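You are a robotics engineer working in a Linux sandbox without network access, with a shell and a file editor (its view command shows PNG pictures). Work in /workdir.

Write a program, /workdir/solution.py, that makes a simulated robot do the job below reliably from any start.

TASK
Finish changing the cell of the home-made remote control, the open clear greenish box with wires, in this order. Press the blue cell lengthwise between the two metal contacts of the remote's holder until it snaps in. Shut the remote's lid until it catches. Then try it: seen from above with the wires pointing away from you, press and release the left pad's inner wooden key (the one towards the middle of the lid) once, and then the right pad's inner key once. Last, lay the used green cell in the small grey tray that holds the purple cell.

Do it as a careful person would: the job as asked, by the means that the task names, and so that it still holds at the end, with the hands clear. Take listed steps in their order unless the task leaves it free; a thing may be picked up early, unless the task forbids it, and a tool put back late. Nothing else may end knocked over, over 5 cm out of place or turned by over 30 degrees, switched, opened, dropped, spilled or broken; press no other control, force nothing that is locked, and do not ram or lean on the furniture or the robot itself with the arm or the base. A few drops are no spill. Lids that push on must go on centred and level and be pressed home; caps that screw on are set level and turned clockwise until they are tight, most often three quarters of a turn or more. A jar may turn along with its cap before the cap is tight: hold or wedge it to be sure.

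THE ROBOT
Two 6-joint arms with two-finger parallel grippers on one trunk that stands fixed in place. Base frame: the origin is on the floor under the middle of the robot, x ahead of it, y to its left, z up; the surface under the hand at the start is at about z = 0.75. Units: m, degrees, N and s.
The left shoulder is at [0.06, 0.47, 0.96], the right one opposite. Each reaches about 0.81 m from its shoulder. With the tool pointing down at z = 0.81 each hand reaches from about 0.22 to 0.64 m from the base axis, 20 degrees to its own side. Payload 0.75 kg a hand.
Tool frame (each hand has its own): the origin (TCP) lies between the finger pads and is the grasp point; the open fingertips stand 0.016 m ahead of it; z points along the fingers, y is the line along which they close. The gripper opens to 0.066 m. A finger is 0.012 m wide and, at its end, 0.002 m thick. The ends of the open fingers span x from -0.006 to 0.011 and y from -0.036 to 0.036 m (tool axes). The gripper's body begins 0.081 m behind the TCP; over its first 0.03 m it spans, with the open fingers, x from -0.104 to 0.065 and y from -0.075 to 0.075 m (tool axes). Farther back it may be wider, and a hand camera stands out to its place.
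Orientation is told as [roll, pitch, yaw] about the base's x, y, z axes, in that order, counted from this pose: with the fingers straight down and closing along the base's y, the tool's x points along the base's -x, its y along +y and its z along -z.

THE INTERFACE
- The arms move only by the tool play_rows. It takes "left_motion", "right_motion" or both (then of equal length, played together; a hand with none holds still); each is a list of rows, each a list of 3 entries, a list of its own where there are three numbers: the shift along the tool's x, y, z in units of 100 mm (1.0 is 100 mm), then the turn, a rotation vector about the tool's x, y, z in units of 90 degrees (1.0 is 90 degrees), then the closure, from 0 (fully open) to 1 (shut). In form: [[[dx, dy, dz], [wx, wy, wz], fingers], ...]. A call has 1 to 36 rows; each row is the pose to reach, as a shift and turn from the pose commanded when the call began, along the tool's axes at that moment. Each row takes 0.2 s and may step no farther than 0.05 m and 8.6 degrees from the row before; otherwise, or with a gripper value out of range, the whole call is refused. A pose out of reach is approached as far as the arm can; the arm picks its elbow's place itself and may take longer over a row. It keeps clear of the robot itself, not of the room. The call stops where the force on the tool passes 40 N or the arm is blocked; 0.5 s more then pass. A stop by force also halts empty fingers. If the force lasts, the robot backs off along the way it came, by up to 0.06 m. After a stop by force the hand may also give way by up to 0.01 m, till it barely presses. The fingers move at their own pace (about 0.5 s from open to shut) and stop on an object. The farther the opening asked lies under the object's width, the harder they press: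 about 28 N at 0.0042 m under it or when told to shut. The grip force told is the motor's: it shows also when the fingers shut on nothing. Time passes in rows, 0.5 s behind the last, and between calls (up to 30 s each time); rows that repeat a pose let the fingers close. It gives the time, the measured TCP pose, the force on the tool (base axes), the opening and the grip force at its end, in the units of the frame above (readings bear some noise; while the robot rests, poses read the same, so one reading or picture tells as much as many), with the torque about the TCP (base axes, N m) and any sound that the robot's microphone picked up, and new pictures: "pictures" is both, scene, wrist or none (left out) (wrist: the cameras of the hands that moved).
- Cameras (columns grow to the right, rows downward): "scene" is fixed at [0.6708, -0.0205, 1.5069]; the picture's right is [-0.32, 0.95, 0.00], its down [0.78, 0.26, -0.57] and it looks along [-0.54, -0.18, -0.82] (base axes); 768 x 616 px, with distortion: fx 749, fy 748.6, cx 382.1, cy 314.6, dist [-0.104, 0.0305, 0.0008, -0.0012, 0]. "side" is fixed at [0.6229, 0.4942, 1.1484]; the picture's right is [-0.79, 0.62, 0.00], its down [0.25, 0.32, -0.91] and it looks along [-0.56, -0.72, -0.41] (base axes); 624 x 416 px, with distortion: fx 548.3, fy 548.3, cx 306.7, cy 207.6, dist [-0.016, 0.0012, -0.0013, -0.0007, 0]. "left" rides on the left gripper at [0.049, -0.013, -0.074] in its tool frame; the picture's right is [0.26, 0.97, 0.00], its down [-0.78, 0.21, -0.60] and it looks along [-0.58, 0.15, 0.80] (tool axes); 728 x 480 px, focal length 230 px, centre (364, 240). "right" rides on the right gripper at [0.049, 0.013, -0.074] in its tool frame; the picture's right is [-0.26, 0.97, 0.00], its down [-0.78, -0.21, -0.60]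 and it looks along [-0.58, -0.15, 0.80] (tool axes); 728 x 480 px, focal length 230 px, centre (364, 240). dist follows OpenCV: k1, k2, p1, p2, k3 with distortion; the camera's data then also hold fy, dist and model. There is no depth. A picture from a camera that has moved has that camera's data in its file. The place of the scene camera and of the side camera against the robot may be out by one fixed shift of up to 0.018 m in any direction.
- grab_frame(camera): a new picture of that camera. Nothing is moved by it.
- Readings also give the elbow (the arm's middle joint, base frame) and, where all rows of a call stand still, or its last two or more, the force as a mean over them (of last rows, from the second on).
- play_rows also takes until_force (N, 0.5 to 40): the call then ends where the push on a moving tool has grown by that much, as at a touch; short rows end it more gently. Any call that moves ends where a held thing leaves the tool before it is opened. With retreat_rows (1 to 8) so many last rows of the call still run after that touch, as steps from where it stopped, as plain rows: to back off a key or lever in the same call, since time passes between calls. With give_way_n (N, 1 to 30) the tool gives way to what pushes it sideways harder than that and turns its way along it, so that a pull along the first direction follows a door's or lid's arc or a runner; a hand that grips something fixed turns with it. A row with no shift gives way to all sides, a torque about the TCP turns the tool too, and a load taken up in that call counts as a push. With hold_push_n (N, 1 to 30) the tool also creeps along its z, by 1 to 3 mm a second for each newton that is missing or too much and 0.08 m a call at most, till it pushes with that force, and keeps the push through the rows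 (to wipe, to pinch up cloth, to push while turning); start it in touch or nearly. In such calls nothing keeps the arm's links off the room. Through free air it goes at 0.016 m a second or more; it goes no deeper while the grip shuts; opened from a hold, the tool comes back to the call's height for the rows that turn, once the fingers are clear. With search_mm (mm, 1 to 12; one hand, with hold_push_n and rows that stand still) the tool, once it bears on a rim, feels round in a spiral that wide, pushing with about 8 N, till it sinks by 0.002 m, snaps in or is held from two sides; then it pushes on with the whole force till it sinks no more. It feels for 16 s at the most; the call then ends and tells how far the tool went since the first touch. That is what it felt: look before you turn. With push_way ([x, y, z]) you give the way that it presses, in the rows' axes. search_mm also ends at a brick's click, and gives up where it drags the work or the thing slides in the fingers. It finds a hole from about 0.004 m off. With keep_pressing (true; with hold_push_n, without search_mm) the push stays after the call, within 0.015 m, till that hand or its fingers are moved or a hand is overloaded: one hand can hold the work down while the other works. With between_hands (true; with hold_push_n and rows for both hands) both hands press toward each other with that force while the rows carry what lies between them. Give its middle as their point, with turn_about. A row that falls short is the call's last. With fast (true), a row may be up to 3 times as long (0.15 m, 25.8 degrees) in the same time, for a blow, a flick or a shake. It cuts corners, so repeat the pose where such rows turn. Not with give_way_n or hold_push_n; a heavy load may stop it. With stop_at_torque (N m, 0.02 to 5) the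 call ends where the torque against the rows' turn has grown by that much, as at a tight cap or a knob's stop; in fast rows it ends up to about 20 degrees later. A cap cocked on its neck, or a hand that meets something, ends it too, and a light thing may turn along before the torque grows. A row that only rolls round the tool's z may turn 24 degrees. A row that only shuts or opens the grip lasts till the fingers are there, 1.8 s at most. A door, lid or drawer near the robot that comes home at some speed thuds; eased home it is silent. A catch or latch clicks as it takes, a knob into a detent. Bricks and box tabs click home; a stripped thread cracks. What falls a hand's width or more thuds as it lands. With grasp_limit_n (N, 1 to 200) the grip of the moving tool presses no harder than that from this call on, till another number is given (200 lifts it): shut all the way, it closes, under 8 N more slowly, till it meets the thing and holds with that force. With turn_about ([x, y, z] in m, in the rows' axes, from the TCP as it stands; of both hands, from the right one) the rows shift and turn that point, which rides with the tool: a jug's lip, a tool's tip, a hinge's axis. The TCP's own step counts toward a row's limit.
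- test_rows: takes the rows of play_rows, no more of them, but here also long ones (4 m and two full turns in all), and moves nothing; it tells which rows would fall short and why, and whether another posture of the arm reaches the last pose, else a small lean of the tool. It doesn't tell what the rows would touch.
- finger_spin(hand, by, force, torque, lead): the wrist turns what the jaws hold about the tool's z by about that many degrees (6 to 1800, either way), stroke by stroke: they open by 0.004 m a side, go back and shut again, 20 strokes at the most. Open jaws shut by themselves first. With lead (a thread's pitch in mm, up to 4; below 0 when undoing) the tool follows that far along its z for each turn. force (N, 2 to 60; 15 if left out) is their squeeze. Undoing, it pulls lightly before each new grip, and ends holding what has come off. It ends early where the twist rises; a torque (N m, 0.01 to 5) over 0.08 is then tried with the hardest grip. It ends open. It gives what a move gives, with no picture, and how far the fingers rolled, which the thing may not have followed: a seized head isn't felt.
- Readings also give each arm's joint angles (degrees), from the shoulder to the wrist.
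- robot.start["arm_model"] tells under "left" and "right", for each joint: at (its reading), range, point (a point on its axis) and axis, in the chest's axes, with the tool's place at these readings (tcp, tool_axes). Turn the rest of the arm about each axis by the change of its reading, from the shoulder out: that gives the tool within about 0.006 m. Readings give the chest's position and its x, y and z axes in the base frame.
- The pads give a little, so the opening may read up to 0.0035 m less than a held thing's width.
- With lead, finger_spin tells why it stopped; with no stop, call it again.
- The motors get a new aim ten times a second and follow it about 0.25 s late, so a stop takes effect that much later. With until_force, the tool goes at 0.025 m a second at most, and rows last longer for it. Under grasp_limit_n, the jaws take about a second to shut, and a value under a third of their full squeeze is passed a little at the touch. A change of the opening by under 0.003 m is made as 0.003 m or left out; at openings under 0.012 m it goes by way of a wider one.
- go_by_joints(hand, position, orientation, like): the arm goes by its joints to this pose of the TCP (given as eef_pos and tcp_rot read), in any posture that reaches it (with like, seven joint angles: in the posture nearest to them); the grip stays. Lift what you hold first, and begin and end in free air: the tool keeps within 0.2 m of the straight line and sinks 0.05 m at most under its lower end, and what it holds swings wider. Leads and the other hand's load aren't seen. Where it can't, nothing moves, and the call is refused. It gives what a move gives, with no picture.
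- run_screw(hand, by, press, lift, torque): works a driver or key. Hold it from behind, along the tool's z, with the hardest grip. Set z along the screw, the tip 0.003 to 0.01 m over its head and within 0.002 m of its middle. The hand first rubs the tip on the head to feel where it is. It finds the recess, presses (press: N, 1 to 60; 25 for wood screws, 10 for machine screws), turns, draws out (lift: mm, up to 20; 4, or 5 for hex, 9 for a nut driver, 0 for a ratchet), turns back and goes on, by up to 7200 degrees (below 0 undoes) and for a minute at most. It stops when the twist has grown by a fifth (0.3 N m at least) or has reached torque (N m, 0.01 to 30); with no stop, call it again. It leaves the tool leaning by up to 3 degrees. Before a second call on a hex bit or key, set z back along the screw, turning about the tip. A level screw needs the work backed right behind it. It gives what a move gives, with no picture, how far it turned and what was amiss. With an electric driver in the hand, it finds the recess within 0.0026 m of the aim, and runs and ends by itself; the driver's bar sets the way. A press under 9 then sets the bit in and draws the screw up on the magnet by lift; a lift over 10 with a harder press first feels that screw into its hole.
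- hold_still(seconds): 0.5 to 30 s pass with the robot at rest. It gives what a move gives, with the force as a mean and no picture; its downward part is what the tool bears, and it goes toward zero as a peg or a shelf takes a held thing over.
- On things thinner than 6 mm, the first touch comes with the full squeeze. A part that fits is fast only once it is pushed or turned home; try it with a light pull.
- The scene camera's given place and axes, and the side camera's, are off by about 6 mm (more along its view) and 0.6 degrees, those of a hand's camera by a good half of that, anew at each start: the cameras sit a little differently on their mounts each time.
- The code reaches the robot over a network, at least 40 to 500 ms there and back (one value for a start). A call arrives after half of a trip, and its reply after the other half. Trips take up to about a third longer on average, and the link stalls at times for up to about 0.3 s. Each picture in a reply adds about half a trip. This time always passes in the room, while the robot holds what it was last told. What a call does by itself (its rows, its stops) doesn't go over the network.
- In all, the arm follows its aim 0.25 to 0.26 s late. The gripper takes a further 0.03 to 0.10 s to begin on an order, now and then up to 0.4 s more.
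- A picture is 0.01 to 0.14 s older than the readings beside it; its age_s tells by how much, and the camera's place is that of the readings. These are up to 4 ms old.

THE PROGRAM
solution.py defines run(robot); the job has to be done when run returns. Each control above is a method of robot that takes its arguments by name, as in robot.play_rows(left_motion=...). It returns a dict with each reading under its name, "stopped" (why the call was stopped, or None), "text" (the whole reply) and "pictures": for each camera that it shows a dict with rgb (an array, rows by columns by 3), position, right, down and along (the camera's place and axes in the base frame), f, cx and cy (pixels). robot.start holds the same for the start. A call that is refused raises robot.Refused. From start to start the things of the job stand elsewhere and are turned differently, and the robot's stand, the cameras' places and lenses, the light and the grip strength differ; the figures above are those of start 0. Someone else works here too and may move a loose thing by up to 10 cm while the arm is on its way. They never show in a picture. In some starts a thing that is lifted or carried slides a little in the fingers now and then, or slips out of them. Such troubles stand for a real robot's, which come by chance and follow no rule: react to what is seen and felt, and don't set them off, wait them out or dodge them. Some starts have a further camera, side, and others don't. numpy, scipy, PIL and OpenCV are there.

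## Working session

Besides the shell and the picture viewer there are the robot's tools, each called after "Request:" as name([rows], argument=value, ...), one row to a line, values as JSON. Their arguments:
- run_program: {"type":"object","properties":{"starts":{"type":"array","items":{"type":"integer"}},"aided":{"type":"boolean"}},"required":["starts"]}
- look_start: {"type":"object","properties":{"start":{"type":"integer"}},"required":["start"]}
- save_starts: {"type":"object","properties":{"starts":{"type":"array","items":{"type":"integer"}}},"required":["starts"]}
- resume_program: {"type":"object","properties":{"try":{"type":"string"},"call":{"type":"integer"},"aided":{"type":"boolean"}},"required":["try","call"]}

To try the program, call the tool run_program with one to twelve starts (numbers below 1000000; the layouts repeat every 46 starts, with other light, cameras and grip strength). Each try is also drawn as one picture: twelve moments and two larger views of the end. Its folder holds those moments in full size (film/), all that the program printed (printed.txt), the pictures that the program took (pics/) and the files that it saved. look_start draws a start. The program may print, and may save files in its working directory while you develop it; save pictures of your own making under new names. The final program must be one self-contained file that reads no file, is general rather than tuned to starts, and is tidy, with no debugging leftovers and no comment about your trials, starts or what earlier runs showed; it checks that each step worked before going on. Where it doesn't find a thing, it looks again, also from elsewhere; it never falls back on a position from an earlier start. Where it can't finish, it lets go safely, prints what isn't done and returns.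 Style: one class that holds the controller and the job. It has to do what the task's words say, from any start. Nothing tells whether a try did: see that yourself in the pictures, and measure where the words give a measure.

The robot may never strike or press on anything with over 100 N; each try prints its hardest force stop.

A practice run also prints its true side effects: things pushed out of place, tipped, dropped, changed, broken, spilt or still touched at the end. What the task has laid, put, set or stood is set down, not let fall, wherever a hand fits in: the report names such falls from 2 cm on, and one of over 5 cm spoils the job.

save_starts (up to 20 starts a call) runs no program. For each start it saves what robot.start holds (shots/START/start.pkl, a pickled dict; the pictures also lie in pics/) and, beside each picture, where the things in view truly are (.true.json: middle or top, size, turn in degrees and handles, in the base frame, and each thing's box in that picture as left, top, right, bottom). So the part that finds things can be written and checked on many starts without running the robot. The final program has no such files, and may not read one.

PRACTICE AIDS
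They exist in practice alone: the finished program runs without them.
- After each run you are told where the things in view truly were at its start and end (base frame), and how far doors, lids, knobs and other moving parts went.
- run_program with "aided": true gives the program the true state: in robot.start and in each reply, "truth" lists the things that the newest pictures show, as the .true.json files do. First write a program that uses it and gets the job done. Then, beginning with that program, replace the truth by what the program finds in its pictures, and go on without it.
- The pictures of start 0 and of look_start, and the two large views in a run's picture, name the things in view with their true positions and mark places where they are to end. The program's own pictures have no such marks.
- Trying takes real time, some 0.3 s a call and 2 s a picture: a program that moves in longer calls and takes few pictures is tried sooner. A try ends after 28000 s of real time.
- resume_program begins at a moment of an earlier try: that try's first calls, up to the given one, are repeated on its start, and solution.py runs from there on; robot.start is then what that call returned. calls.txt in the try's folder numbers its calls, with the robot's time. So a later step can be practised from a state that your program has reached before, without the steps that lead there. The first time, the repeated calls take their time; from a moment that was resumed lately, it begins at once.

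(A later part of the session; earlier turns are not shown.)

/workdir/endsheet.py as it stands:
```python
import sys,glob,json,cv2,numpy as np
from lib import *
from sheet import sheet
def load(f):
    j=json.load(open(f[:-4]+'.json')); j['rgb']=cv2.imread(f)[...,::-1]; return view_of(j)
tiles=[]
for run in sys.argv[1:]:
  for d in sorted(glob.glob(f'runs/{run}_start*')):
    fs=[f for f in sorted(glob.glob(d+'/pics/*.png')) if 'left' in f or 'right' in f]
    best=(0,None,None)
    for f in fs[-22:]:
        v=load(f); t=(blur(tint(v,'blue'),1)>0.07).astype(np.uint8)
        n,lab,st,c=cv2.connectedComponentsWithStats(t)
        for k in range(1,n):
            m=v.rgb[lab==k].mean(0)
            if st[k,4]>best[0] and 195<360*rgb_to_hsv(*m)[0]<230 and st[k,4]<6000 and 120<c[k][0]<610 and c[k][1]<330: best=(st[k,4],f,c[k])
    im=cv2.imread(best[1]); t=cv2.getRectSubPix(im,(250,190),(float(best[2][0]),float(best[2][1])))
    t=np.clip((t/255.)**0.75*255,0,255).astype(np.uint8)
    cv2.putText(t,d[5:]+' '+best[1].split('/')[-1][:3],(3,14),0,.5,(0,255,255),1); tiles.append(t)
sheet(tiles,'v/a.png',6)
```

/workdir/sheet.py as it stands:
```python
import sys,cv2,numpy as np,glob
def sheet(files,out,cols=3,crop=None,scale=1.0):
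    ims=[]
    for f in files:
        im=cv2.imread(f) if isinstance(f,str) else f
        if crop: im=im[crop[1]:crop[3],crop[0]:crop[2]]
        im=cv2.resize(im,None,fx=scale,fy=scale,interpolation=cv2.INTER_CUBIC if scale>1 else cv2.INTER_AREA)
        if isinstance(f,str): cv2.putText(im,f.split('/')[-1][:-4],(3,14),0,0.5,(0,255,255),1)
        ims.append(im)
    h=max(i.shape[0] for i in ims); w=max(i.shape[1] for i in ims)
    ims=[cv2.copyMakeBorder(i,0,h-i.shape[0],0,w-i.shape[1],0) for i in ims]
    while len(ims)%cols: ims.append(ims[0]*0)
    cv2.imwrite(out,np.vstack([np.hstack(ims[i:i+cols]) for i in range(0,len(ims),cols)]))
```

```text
truly, parts that move: remote control lid turns from 0 (shut) to 125 (open) degrees: 120.2 at the start, -0 to 122.1 on the way, -0 at the end; left pad inner key slides from 0 (shut) to 2 (open) mm: -0 at the start, -0 to 1.5 on the way, -0 at the end; right pad inner key slides from 0 (shut) to 2 (open) mm: -0 at the start, -0 to 1.5 on the way, -0 at the end; near gear motor flag turns from 0 (shut) to 360 (open) degrees: 0 at the start, 0 to 0 on the way, 0 at the end; near small motor flag turns from 0 (shut) to 360 (open) degrees: 0 at the start, 0 to 49753.9 on the way, 49753.9 at the end; right pad forward key slides from 0 (shut) to 2 (open) mm: -0 at the start, -0 to -0 on the way, -0 at the end; right pad outer key slides from 0 (shut) to 2 (open) mm: -0 at the start, -0 to -0 on the way, -0 at the end; right pad reverse key slides from 0 (shut) to 2 (open) mm: -0 at the start, -0 to -0 on the way, -0 at the end
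The job is done.

start 723: the program ran to its end; ended at 454 s after 235 calls; force stops 0; side effects: none; picture: runs/095_start723/film.png
truly, at the start (base frame, m): remote control middle [0.502, 0.052, 0.76], turned -139.0 degrees; remote control lid middle [0.462, 0.099, 0.792], turned to 120.2 degrees (shut 0.0, open 125.0); left pad inner key middle [0.471, 0.116, 0.795], slid to -0.0 (shut 0.0, open 0.002); right pad inner key middle [0.44, 0.09, 0.797], slid to -0.0 (shut 0.0, open 0.002); lithium cell middle [0.312, 0.03, 0.757], turned 28.0 degrees; cell tray top [0.39, 0.1, 0.753], turned -90.0 degrees; left pad forward key middle [0.476, 0.13, 0.808], slid to -0.0 (shut 0.0, open 0.002); left pad outer key middle [0.491, 0.135, 0.797], slid to -0.0 (shut 0.0, open 0.002); craft stick offcut middle [0.425, 0.302, 0.751], turned 10.0 degrees; craft stick middle [0.49, 0.266, 0.751], turned -82.0 degrees; craft stick middle [0.504, 0.239, 0.751], turned -87.0 degrees; right pad forward key middle [0.425, 0.087, 0.809], slid to -0.0 (shut 0.0, open 0.002); craft stick middle [0.497, 0.212, 0.751], turned -80.0 degrees; left pad reverse key middle [0.485, 0.12, 0.785], slid to -0.0 (shut 0.0, open 0.002); craft stick middle [0.49, 0.185, 0.751], turned -87.0 degrees; right pad outer key middle [0.421, 0.074, 0.796], slid to -0.0 (shut 0.0, open 0.002)
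truly, at the end (base frame, m): remote control middle [0.503, 0.042, 0.76], turned -143.0 degrees; remote control lid middle [0.503, 0.044, 0.77], turned to -0.0 degrees (shut 0.0, open 125.0); left pad inner key middle [0.521, 0.05, 0.775], slid to -0.0 (shut 0.0, open 0.002); right pad inner key middle [0.49, 0.024, 0.775], slid to -0.0 (shut 0.0, open 0.002); lithium cell middle [0.39, 0.097, 0.761], turned 90.0 degrees; cell tray top [0.39, 0.1, 0.753], turned -90.0 degrees; spare motor middle [0.435, -0.41, 0.758], turned -30.0 degrees; craft stick offcut middle [0.425, 0.5, 0.751], turned -18.0 degrees; spare motor middle [0.44, -0.51, 0.758], turned -110.0 degrees; craft stick offcut middle [0.425, 0.302, 0.751], turned 10.0 degrees; solder coil middle [0.49, -0.44, 0.754], turned -90.0 degrees; cardboard plate middle [0.5, 0.39, 0.751], turned -86.0 degrees; craft stick middle [0.49, 0.266, 0.751], turned -82.0 degrees; cardboard plate middle [0.5, 0.57, 0.751], turned -97.0 degrees; brass tip cleaner middle [0.575, -0.415, 0.761], turned -90.0 degrees; craft stick middle [0.504, 0.239, 0.751], turned -87.0 degrees
truly, parts that move: remote control lid turns from 0 (shut) to 125 (open) degrees: 120.2 at the start, -0 to 123.8 on the way, -0 at the end; left pad inner key slides from 0 (shut) to 2 (open) mm: -0 at the start, -0 to 1.5 on the way, -0 at the end; right pad inner key slides from 0 (shut) to 2 (open) mm: -0 at the start, -0 to 1.5 on the way, -0 at the end; left pad forward key slides from 0 (shut) to 2 (open) mm: -0 at the start, -0 to -0 on the way, -0 at the end; left pad outer key slides from 0 (shut) to 2 (open) mm: -0 at the start, -0 to -0 on the way, -0 at the end; right pad forward key slides from 0 (shut) to 2 (open) mm: -0 at the start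, -0 to -0 on the way, -0 at the end; left pad reverse key slides from 0 (shut) to 2 (open) mm: -0 at the start, -0 to -0 on the way, -0 at the end; right pad outer key slides from 0 (shut) to 2 (open) mm: -0 at the start, -0 to -0 on the way, -0 at the end
Setback: the left arm was stopped (stopped in row 2 (left hand): the held thing left the tool; the commanded pose is now the measured one).
Setback: the blue cell is not where it was.
The job is done.

start 724: the program ran to its end; ended at 381 s after 198 calls; force stops 0; side effects: none; picture: runs/095_start724/film.png
truly, at the start (base frame, m): remote control middle [0.453, -0.006, 0.761], turned -19.0 degrees; remote control lid middle [0.431, -0.065, 0.791], turned to 120.8 degrees (shut 0.0, open 125.0); left pad inner key middle [0.412, -0.067, 0.794], slid to -0.0 (shut 0.0, open 0.002); right pad inner key middle [0.45, -0.081, 0.795], slid to -0.0 (shut 0.0, open 0.002); lithium cell middle [0.292, 0.056, 0.757], turned -129.0 degrees; cell tray top [0.39, 0.1, 0.753], turned -90.0 degrees; left pad forward key middle [0.397, -0.069, 0.806], slid to -0.0 (shut 0.0, open 0.002); right pad forward key middle [0.459, -0.092, 0.807], slid to -0.0 (shut 0.0, open 0.002); left pad outer key middle [0.385, -0.058, 0.795], slid to -0.0 (shut 0.0, open 0.002); right pad outer key middle [0.473, -0.089, 0.795], slid to -0.0 (shut 0.0, open 0.002); left pad reverse key middle [0.401, -0.056, 0.783], slid to -0.0 (shut 0.0, open 0.002); lithium cell middle [0.35, -0.17, 0.757], turned -90.0 degrees; right pad reverse key middle [0.463, -0.078, 0.784], slid to -0.0 (shut 0.0, open 0.002); lithium cell middle [0.414, 0.1, 0.761], turned -89.0 degrees; cell tray middle [0.39, 0.1, 0.757], turned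 -90.0 degrees; craft stick middle [0.49, 0.185, 0.751], turned -87.0 degrees
truly, at the end (base frame, m): remote control middle [0.448, 0.0, 0.76], turned -21.0 degrees; remote control lid middle [0.447, -0.001, 0.77], turned to -0.0 degrees (shut 0.0, open 125.0); left pad inner key middle [0.433, 0.012, 0.775], slid to -0.0 (shut 0.0, open 0.002); right pad inner key middle [0.471, -0.001, 0.775], slid to -0.0 (shut 0.0, open 0.002); lithium cell middle [0.387, 0.098, 0.761], turned 90.0 degrees; cell tray top [0.389, 0.1, 0.753], turned -90.0 degrees; spare motor middle [0.435, -0.41, 0.758], turned -30.0 degrees; craft stick offcut middle [0.425, 0.5, 0.751], turned -18.0 degrees; spare motor middle [0.44, -0.51, 0.758], turned -110.0 degrees; craft stick offcut middle [0.425, 0.302, 0.751], turned 10.0 degrees; solder coil middle [0.49, -0.44, 0.754], turned -90.0 degrees; cardboard plate middle [0.5, 0.39, 0.751], turned -86.0 degrees; craft stick middle [0.49, 0.266, 0.751], turned -82.0 degrees; cardboard plate middle [0.5, 0.57, 0.751], turned -97.0 degrees; brass tip cleaner middle [0.575, -0.415, 0.761], turned -90.0 degrees; craft stick middle [0.504, 0.239, 0.751], turned -87.0 degrees
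truly, parts that move: remote control lid turns from 0 (shut) to 125 (open) degrees: 120.8 at the start, -0 to 124.7 on the way, -0 at the end; left pad inner key slides from 0 (shut) to 2 (open) mm: -0 at the start, -0 to 1.5 on the way, -0 at the end; right pad inner key slides from 0 (shut) to 2 (open) mm: -0 at the start, -0 to 1.5 on the way, -0 at the end; left pad forward key slides from 0 (shut) to 2 (open) mm: -0 at the start, -0 to -0 on the way, -0 at the end; right pad forward key slides from 0 (shut) to 2 (open) mm: -0 at the start, -0 to -0 on the way, -0 at the end; left pad outer key slides from 0 (shut) to 2 (open) mm: -0 at the start, -0 to -0 on the way, -0 at the end; right pad outer key slides from 0 (shut) to 2 (open) mm: -0 at the start, -0 to -0 on the way, -0 at the end; left pad reverse key slides from 0 (shut) to 2 (open) mm: -0 at the start, -0 to -0 on the way, -0 at the end
Setback: the right arm was stopped (stopped in row 5 (right hand): the held thing left the tool; the commanded pose is now the measured one).
Setback: the green cell has moved.
The job is done.

start 725: the program ran to its end; ended at 338 s after 207 calls; force stops 3, the hardest at 40 N; side effects: none; picture: runs/095_start725/film.png
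truly, at the start (base frame, m): remote control middle [0.487, -0.105, 0.76], turned 161.0 degrees; remote control lid middle [0.509, -0.047, 0.792], turned to 120.3 degrees (shut 0.0, open 125.0); left pad inner key middle [0.528, -0.046, 0.795], slid to -0.0 (shut 0.0, open 0.002); right pad inner key middle [0.49, -0.032, 0.797], slid to -0.0 (shut 0.0, open 0.002); lithium cell middle [0.36, 0.0, 0.757], turned -55.0 degrees; cell tray top [0.44, 0.05, 0.753], turned -90.0 degrees; green and black wire middle [0.447, -0.24, 0.758]; lithium cell middle [0.399, -0.22, 0.757], turned -90.0 degrees; blue and red wire middle [0.448, -0.24, 0.757]; green and black wire middle [0.442, -0.198, 0.754]; far small motor middle [0.445, -0.188, 0.758], turned -21.0 degrees; far small motor flag middle [0.447, -0.183, 0.758], turned to 0.0 degrees (shut 0.0, open 360.0); blue and red wire middle [0.442, -0.199, 0.753]; far gear motor middle [0.424, -0.189, 0.755], turned -28.0 degrees; far gear motor flag middle [0.434, -0.169, 0.755], turned to -0.0 degrees (shut 0.0, open 360.0); near small motor middle [0.407, -0.121, 0.758], turned -19.0 degrees
truly, at the end (base frame, m): remote control middle [0.473, -0.117, 0.76], turned 161.0 degrees; remote control lid middle [0.475, -0.115, 0.77], turned to -0.0 degrees (shut 0.0, open 125.0); left pad inner key middle [0.489, -0.128, 0.775], slid to -0.0 (shut 0.0, open 0.002); right pad inner key middle [0.45, -0.116, 0.775], slid to -0.0 (shut 0.0, open 0.002); lithium cell middle [0.438, 0.048, 0.761], turned 91.0 degrees; cell tray top [0.44, 0.05, 0.753], turned -90.0 degrees; craft stick offcut middle [0.475, 0.45, 0.751], turned -18.0 degrees; spare motor middle [0.485, -0.46, 0.758], turned -30.0 degrees; green and black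 wire middle [0.44, -0.247, 0.757]; blue and red wire middle [0.441, -0.246, 0.756]; spare motor middle [0.49, -0.56, 0.758], turned -110.0 degrees; craft stick offcut middle [0.475, 0.252, 0.751], turned 10.0 degrees; solder coil middle [0.54, -0.49, 0.754], turned -90.0 degrees; far small motor middle [0.456, -0.217, 0.759], turned -68.0 degrees; far small motor flag middle [0.461, -0.215, 0.759], turned to 47818.9 degrees (shut 0.0, open 360.0); blue and red wire middle [0.438, -0.204, 0.753]
truly, parts that move: remote control lid turns from 0 (shut) to 125 (open) degrees: 120.3 at the start, -0 to 124.6 on the way, -0 at the end; left pad inner key slides from 0 (shut) to 2 (open) mm: -0 at the start, -0 to 1.5 on the way, -0 at the end; right pad inner key slides from 0 (shut) to 2 (open) mm: -0 at the start, -0 to 1.5 on the way, -0 at the end; far small motor flag turns from 0 (shut) to 360 (open) degrees: 0 at the start, 0 to 47818.9 on the way, 47818.9 at the end; far gear motor flag turns from 0 (shut) to 360 (open) degrees: -0 at the start, -0 to -0 on the way, -0 at the end; right pad forward key slides from 0 (shut) to 2 (open) mm: -0 at the start, -0 to -0 on the way, -0 at the end; right pad reverse key slides from 0 (shut) to 2 (open) mm: -0 at the start, -0 to -0 on the way, -0 at the end; right pad outer key slides from 0 (shut) to 2 (open) mm: -0 at the start, -0 to -0 on the way, -0 at the end
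Setback: the right arm was stopped (stopped in row 4 (right hand): the force on the tool passed its limit at 40 N (the readings are from after the stop); the commanded pose is now the measured one).
Setback: the green cell has moved.
The job is done.

start 726: the program ran to its end; ended at 275 s after 176 calls; force stops 0; side effects: none; picture: runs/095_start726/film.png
truly, at the start (base frame, m): remote control middle [0.421, -0.132, 0.76], turned -101.0 degrees; remote control lid middle [0.361, -0.119, 0.792], turned to 120.2 degrees (shut 0.0, open 125.0); left pad inner key middle [0.357, -0.101, 0.795], slid to -0.0 (shut 0.0, open 0.002); right pad inner key middle [0.348, -0.14, 0.797], slid to -0.0 (shut 0.0, open 0.002); lithium cell middle [0.305, -0.007, 0.757], turned 118.0 degrees; cell tray top [0.39, 0.1, 0.753], turned -90.0 degrees; right pad forward key middle [0.339, -0.151, 0.809], slid to -0.0 (shut 0.0, open 0.002); right pad outer key middle [0.343, -0.165, 0.796], slid to -0.0 (shut 0.0, open 0.002); right pad reverse key middle [0.353, -0.153, 0.785], slid to -0.0 (shut 0.0, open 0.002); left pad forward key middle [0.353, -0.086, 0.808], slid to -0.0 (shut 0.0, open 0.002); left pad outer key middle [0.362, -0.073, 0.797], slid to -0.0 (shut 0.0, open 0.002); lithium cell middle [0.35, -0.17, 0.757], turned -90.0 degrees; left pad reverse key middle [0.366, -0.088, 0.785], slid to -0.0 (shut 0.0, open 0.002); near gear motor flag middle [0.426, -0.233, 0.755], turned to 0.0 degrees (shut 0.0, open 360.0); near small motor flag middle [0.443, -0.209, 0.758], turned to -0.0 degrees (shut 0.0, open 360.0); near small motor middle [0.448, -0.21, 0.758], turned 81.0 degrees
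truly, at the end (base frame, m): remote control middle [0.444, -0.124, 0.76], turned -110.0 degrees; remote control lid middle [0.443, -0.123, 0.77], turned to -0.0 degrees (shut 0.0, open 125.0); left pad inner key middle [0.455, -0.108, 0.775], slid to -0.0 (shut 0.0, open 0.002); right pad inner key middle [0.443, -0.147, 0.775], slid to -0.0 (shut 0.0, open 0.002); lithium cell middle [0.39, 0.098, 0.761], turned -89.0 degrees; cell tray top [0.39, 0.1, 0.753], turned -90.0 degrees; spare motor middle [0.435, -0.41, 0.758], turned -30.0 degrees; craft stick offcut middle [0.425, 0.5, 0.751], turned -18.0 degrees; spare motor middle [0.44, -0.51, 0.758], turned -110.0 degrees; wire snippet middle [0.46, -0.38, 0.751], turned -70.0 degrees; craft stick offcut middle [0.425, 0.302, 0.751], turned 10.0 degrees; solder coil middle [0.49, -0.44, 0.754], turned -90.0 degrees; cardboard plate middle [0.5, 0.39, 0.751], turned -86.0 degrees; near gear motor flag middle [0.424, -0.231, 0.755], turned to 0.0 degrees (shut 0.0, open 360.0); near gear motor middle [0.446, -0.233, 0.755], turned 86.0 degrees; craft stick middle [0.49, 0.266, 0.751], turned -82.0 degrees
truly, parts that move: remote control lid turns from 0 (shut) to 125 (open) degrees: 120.2 at the start, -0 to 123 on the way, -0 at the end; left pad inner key slides from 0 (shut) to 2 (open) mm: -0 at the start, -0 to 1.5 on the way, -0 at the end; right pad inner key slides from 0 (shut) to 2 (open) mm: -0 at the start, -0 to 1.5 on the way, -0 at the end; right pad forward key slides from 0 (shut) to 2 (open) mm: -0 at the start, -0 to -0 on the way, -0 at the end; right pad outer key slides from 0 (shut) to 2 (open) mm: -0 at the start, -0 to -0 on the way, -0 at the end; right pad reverse key slides from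 0 (shut) to 2 (open) mm: -0 at the start, -0 to -0 on the way, -0 at the end; left pad forward key slides from 0 (shut) to 2 (open) mm: -0 at the start, -0 to -0 on the way, -0 at the end; left pad outer key slides from 0 (shut) to 2 (open) mm: -0 at the start, -0 to -0 on the way, -0 at the end
The job is done.

start 727: the program ran to its end; ended at 238 s after 170 calls; force stops 0; side effects: none; picture: runs/095_start727/film.png
truly, at the start (base frame, m): remote control middle [0.412, 0.004, 0.76], turned -36.0 degrees; remote control lid middle [0.375, -0.045, 0.792], turned to 120.2 degrees (shut 0.0, open 125.0); left pad inner key middle [0.357, -0.041, 0.795], slid to -0.0 (shut 0.0, open 0.002); right pad inner key middle [0.389, -0.065, 0.797], slid to -0.0 (shut 0.0, open 0.002); lithium cell middle [0.303, 0.071, 0.757], turned -138.0 degrees; cell tray top [0.39, 0.15, 0.753], turned -90.0 degrees; right pad forward key middle [0.395, -0.078, 0.809], slid to -0.0 (shut 0.0, open 0.002); left pad forward key middle [0.342, -0.039, 0.808], slid to -0.0 (shut 0.0, open 0.002); lithium cell middle [0.414, 0.15, 0.761], turned -89.0 degrees; cell tray middle [0.39, 0.15, 0.757], turned -90.0 degrees; right pad outer key middle [0.409, -0.08, 0.796], slid to -0.0 (shut 0.0, open 0.002); left pad outer key middle [0.334, -0.025, 0.797], slid to -0.0 (shut 0.0, open 0.002); right pad reverse key middle [0.403, -0.067, 0.785], slid to -0.0 (shut 0.0, open 0.002); left pad reverse key middle [0.349, -0.028, 0.785], slid to -0.0 (shut 0.0, open 0.002); craft stick middle [0.49, 0.235, 0.751], turned -87.0 degrees; lithium cell middle [0.35, -0.12, 0.757], turned -90.0 degrees
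truly, at the end (base frame, m): remote control middle [0.423, 0.007, 0.76], turned -34.0 degrees; remote control lid middle [0.421, 0.006, 0.77], turned to -0.0 degrees (shut 0.0, open 125.0); left pad inner key middle [0.41, 0.021, 0.775], slid to -0.0 (shut 0.0, open 0.002); right pad inner key middle [0.445, 0.0, 0.775], slid to -0.0 (shut 0.0, open 0.002); lithium cell middle [0.39, 0.149, 0.761], turned 90.0 degrees; cell tray top [0.39, 0.15, 0.753], turned -90.0 degrees; craft stick offcut middle [0.425, 0.352, 0.751], turned 10.0 degrees; spare motor middle [0.44, -0.46, 0.758], turned -110.0 degrees; spare motor middle [0.435, -0.36, 0.758], turned -30.0 degrees; craft stick offcut middle [0.425, 0.55, 0.751], turned -18.0 degrees; solder coil middle [0.49, -0.39, 0.754], turned -90.0 degrees; cardboard plate middle [0.5, 0.44, 0.751], turned -86.0 degrees; craft stick middle [0.49, 0.316, 0.751], turned -82.0 degrees; craft stick middle [0.504, 0.289, 0.751], turned -87.0 degrees; craft stick middle [0.497, 0.262, 0.751], turned -80.0 degrees; pliers middle [0.455, -0.632, 0.756], turned -78.0 degrees
truly, parts that move: remote control lid turns from 0 (shut) to 125 (open) degrees: 120.2 at the start, -0 to 122.1 on the way, -0 at the end; left pad inner key slides from 0 (shut) to 2 (open) mm: -0 at the start, -0 to 1.5 on the way, -0 at the end; right pad inner key slides from 0 (shut) to 2 (open) mm: -0 at the start, -0 to 1.5 on the way, -0 at the end; right pad forward key slides from 0 (shut) to 2 (open) mm: -0 at the start, -0 to -0 on the way, -0 at the end; left pad forward key slides from 0 (shut) to 2 (open) mm: -0 at the start, -0 to -0 on the way, -0 at the end; right pad outer key slides from 0 (shut) to 2 (open) mm: -0 at the start, -0 to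 -0 on the way, -0 at the end; left pad outer key slides from 0 (shut) to 2 (open) mm: -0 at the start, -0 to -0 on the way, -0 at the end; right pad reverse key slides from 0 (shut) to 2 (open) mm: -0 at the start, -0 to -0 on the way, -0 at the end
The job is done.
```

```bash
cd /workdir && ls && cmp solution.py old/clean_092.py && echo same
```

```text
__pycache__
arm.py
aw.py
aw2.py
ba.pkl
ba.py
base.py
basin.py
bias.py
build.sh
c1.py
c2.py
c3.py
c4.py
c5.py
c6.py
dbg.py
dep.py
dg.sh
e3.py
e4.py
e5.py
e9.py
ed.py
endsheet.py
fing2.py
flags.py
geo.py
h1.py
h2.py
h3.py
held.pkl
hrep.py
hs.sh
hvar.py
ins.py
ins2.py
l1.py
l2.py
l3.py
l4.py
lag.pkl
lags.py
lags2.py
leadprof.pkl
leadviews.pkl
lg.py
lib.py
lib_old.py
lid.pkl
m0.py
m1.py
mem.txt
mkheld.py
mkleads.py
mkmodels.py
model.pkl
nf.py
old
pa.py
picks.pkl
pics
pp.py
q1.py
q2.py
q3.py
q4.py
red.py
refine.log
refine.py
refine2.py
reg.pkl
reg.py
reg2.py
res.py
rlid.py
rp.py
rtray.py
runs
s1.py
s10.py
s11.py
s2.py
s3.py
s4.py
s5.py
s6.py
s7.py
s8.py
s9.py
seg.sh
sheet.py
shots
show.py
shutviews.pkl
solution.py
src
start0
t1.py
t10.py
t2.py
t3.py
t4.py
t5.py
t6.py
t7.py
t8.py
t9.py
taps.py
top.py
top2.py
tr1.py
tr2.py
tr3.pkl
tr3.py
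tray.pkl
v
v1.py
views.pkl
views.py
vis.py
x1.py
x10.py
x11.py
x12.py
x13.py
x14.py
x15.py
x16.py
x17.py
x18.py
x19.py
x2.py
x20.py
x21.py
x22.py
x23.py
x24.py
x25.py
x26.py
x3.py
x9.py
same
```

```bash
cd /workdir && python endsheet.py 095 && ls -la v/a.png
```

```text
-rw-r--r-- 1 agent agent 1007971 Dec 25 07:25 v/a.png
```

View /workdir/v/a.png

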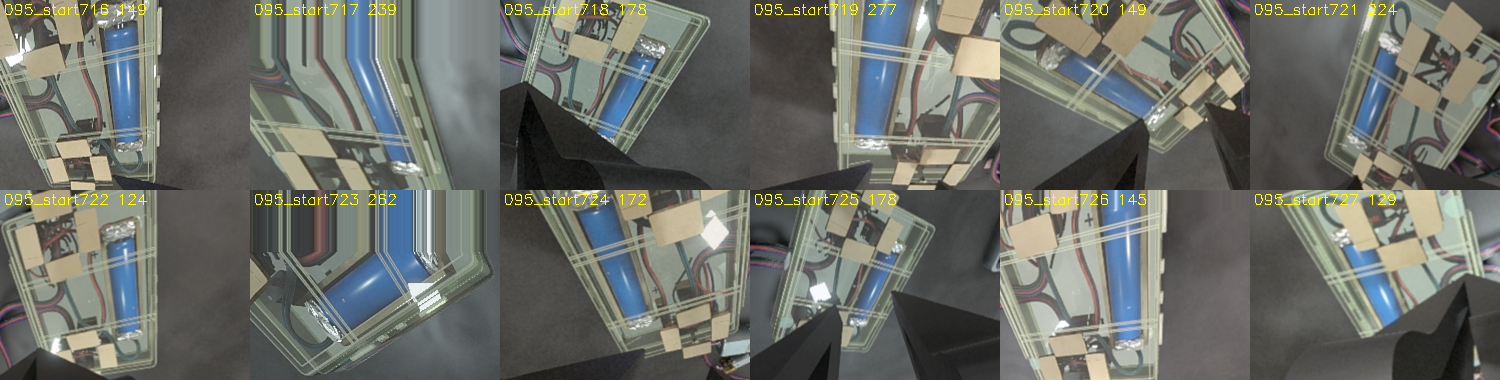

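```bash
cd /workdir && ls runs | tail -14 && ls runs/095_start721 && cat runs/095_start721/printed.txt && cat endsheet.py
```

```text
094_start714
094_start715
095_start716
095_start717
095_start718
095_start719
095_start720
095_start721
095_start722
095_start723
095_start724
095_start725
095_start726
095_start727
calls.txt
film
film.png
pics
printed.txt
solution.py
The job is done.
import sys,glob,json,cv2,numpy as np
from lib import *
from sheet import sheet
def load(f):
    j=json.load(open(f[:-4]+'.json')); j['rgb']=cv2.imread(f)[...,::-1]; return view_of(j)
tiles=[]
for run in sys.argv[1:]:
  for d in sorted(glob.glob(f'runs/{run}_start*')):
    fs=[f for f in sorted(glob.glob(d+'/pics/*.png')) if 'left' in f or 'right' in f]
    best=(0,None,None)
    for f in fs[-22:]:
        v=load(f); t=(blur(tint(v,'blue'),1)>0.07).astype(np.uint8)
        n,lab,st,c=cv2.connectedComponentsWithStats(t)
        for k in range(1,n):
            m=v.rgb[lab==k].mean(0)
            if st[k,4]>best[0] and 195<360*rgb_to_hsv(*m)[0]<230 and st[k,4]<6000 and 120<c[k][0]<610 and c[k][1]<330: best=(st[k,4],f,c[k])
    im=cv2.imread(best[1]); t=cv2.getRectSubPix(im,(250,190),(float(best[2][0]),float(best[2][1])))
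    t=np.clip((t/255.)**0.75*255,0,255).astype(np.uint8)
    cv2.putText(t,d[5:]+' '+best[1].split('/')[-1][:3],(3,14),0,.5,(0,255,255),1); tiles.append(t)
sheet(tiles,'v/a.png',6)
```

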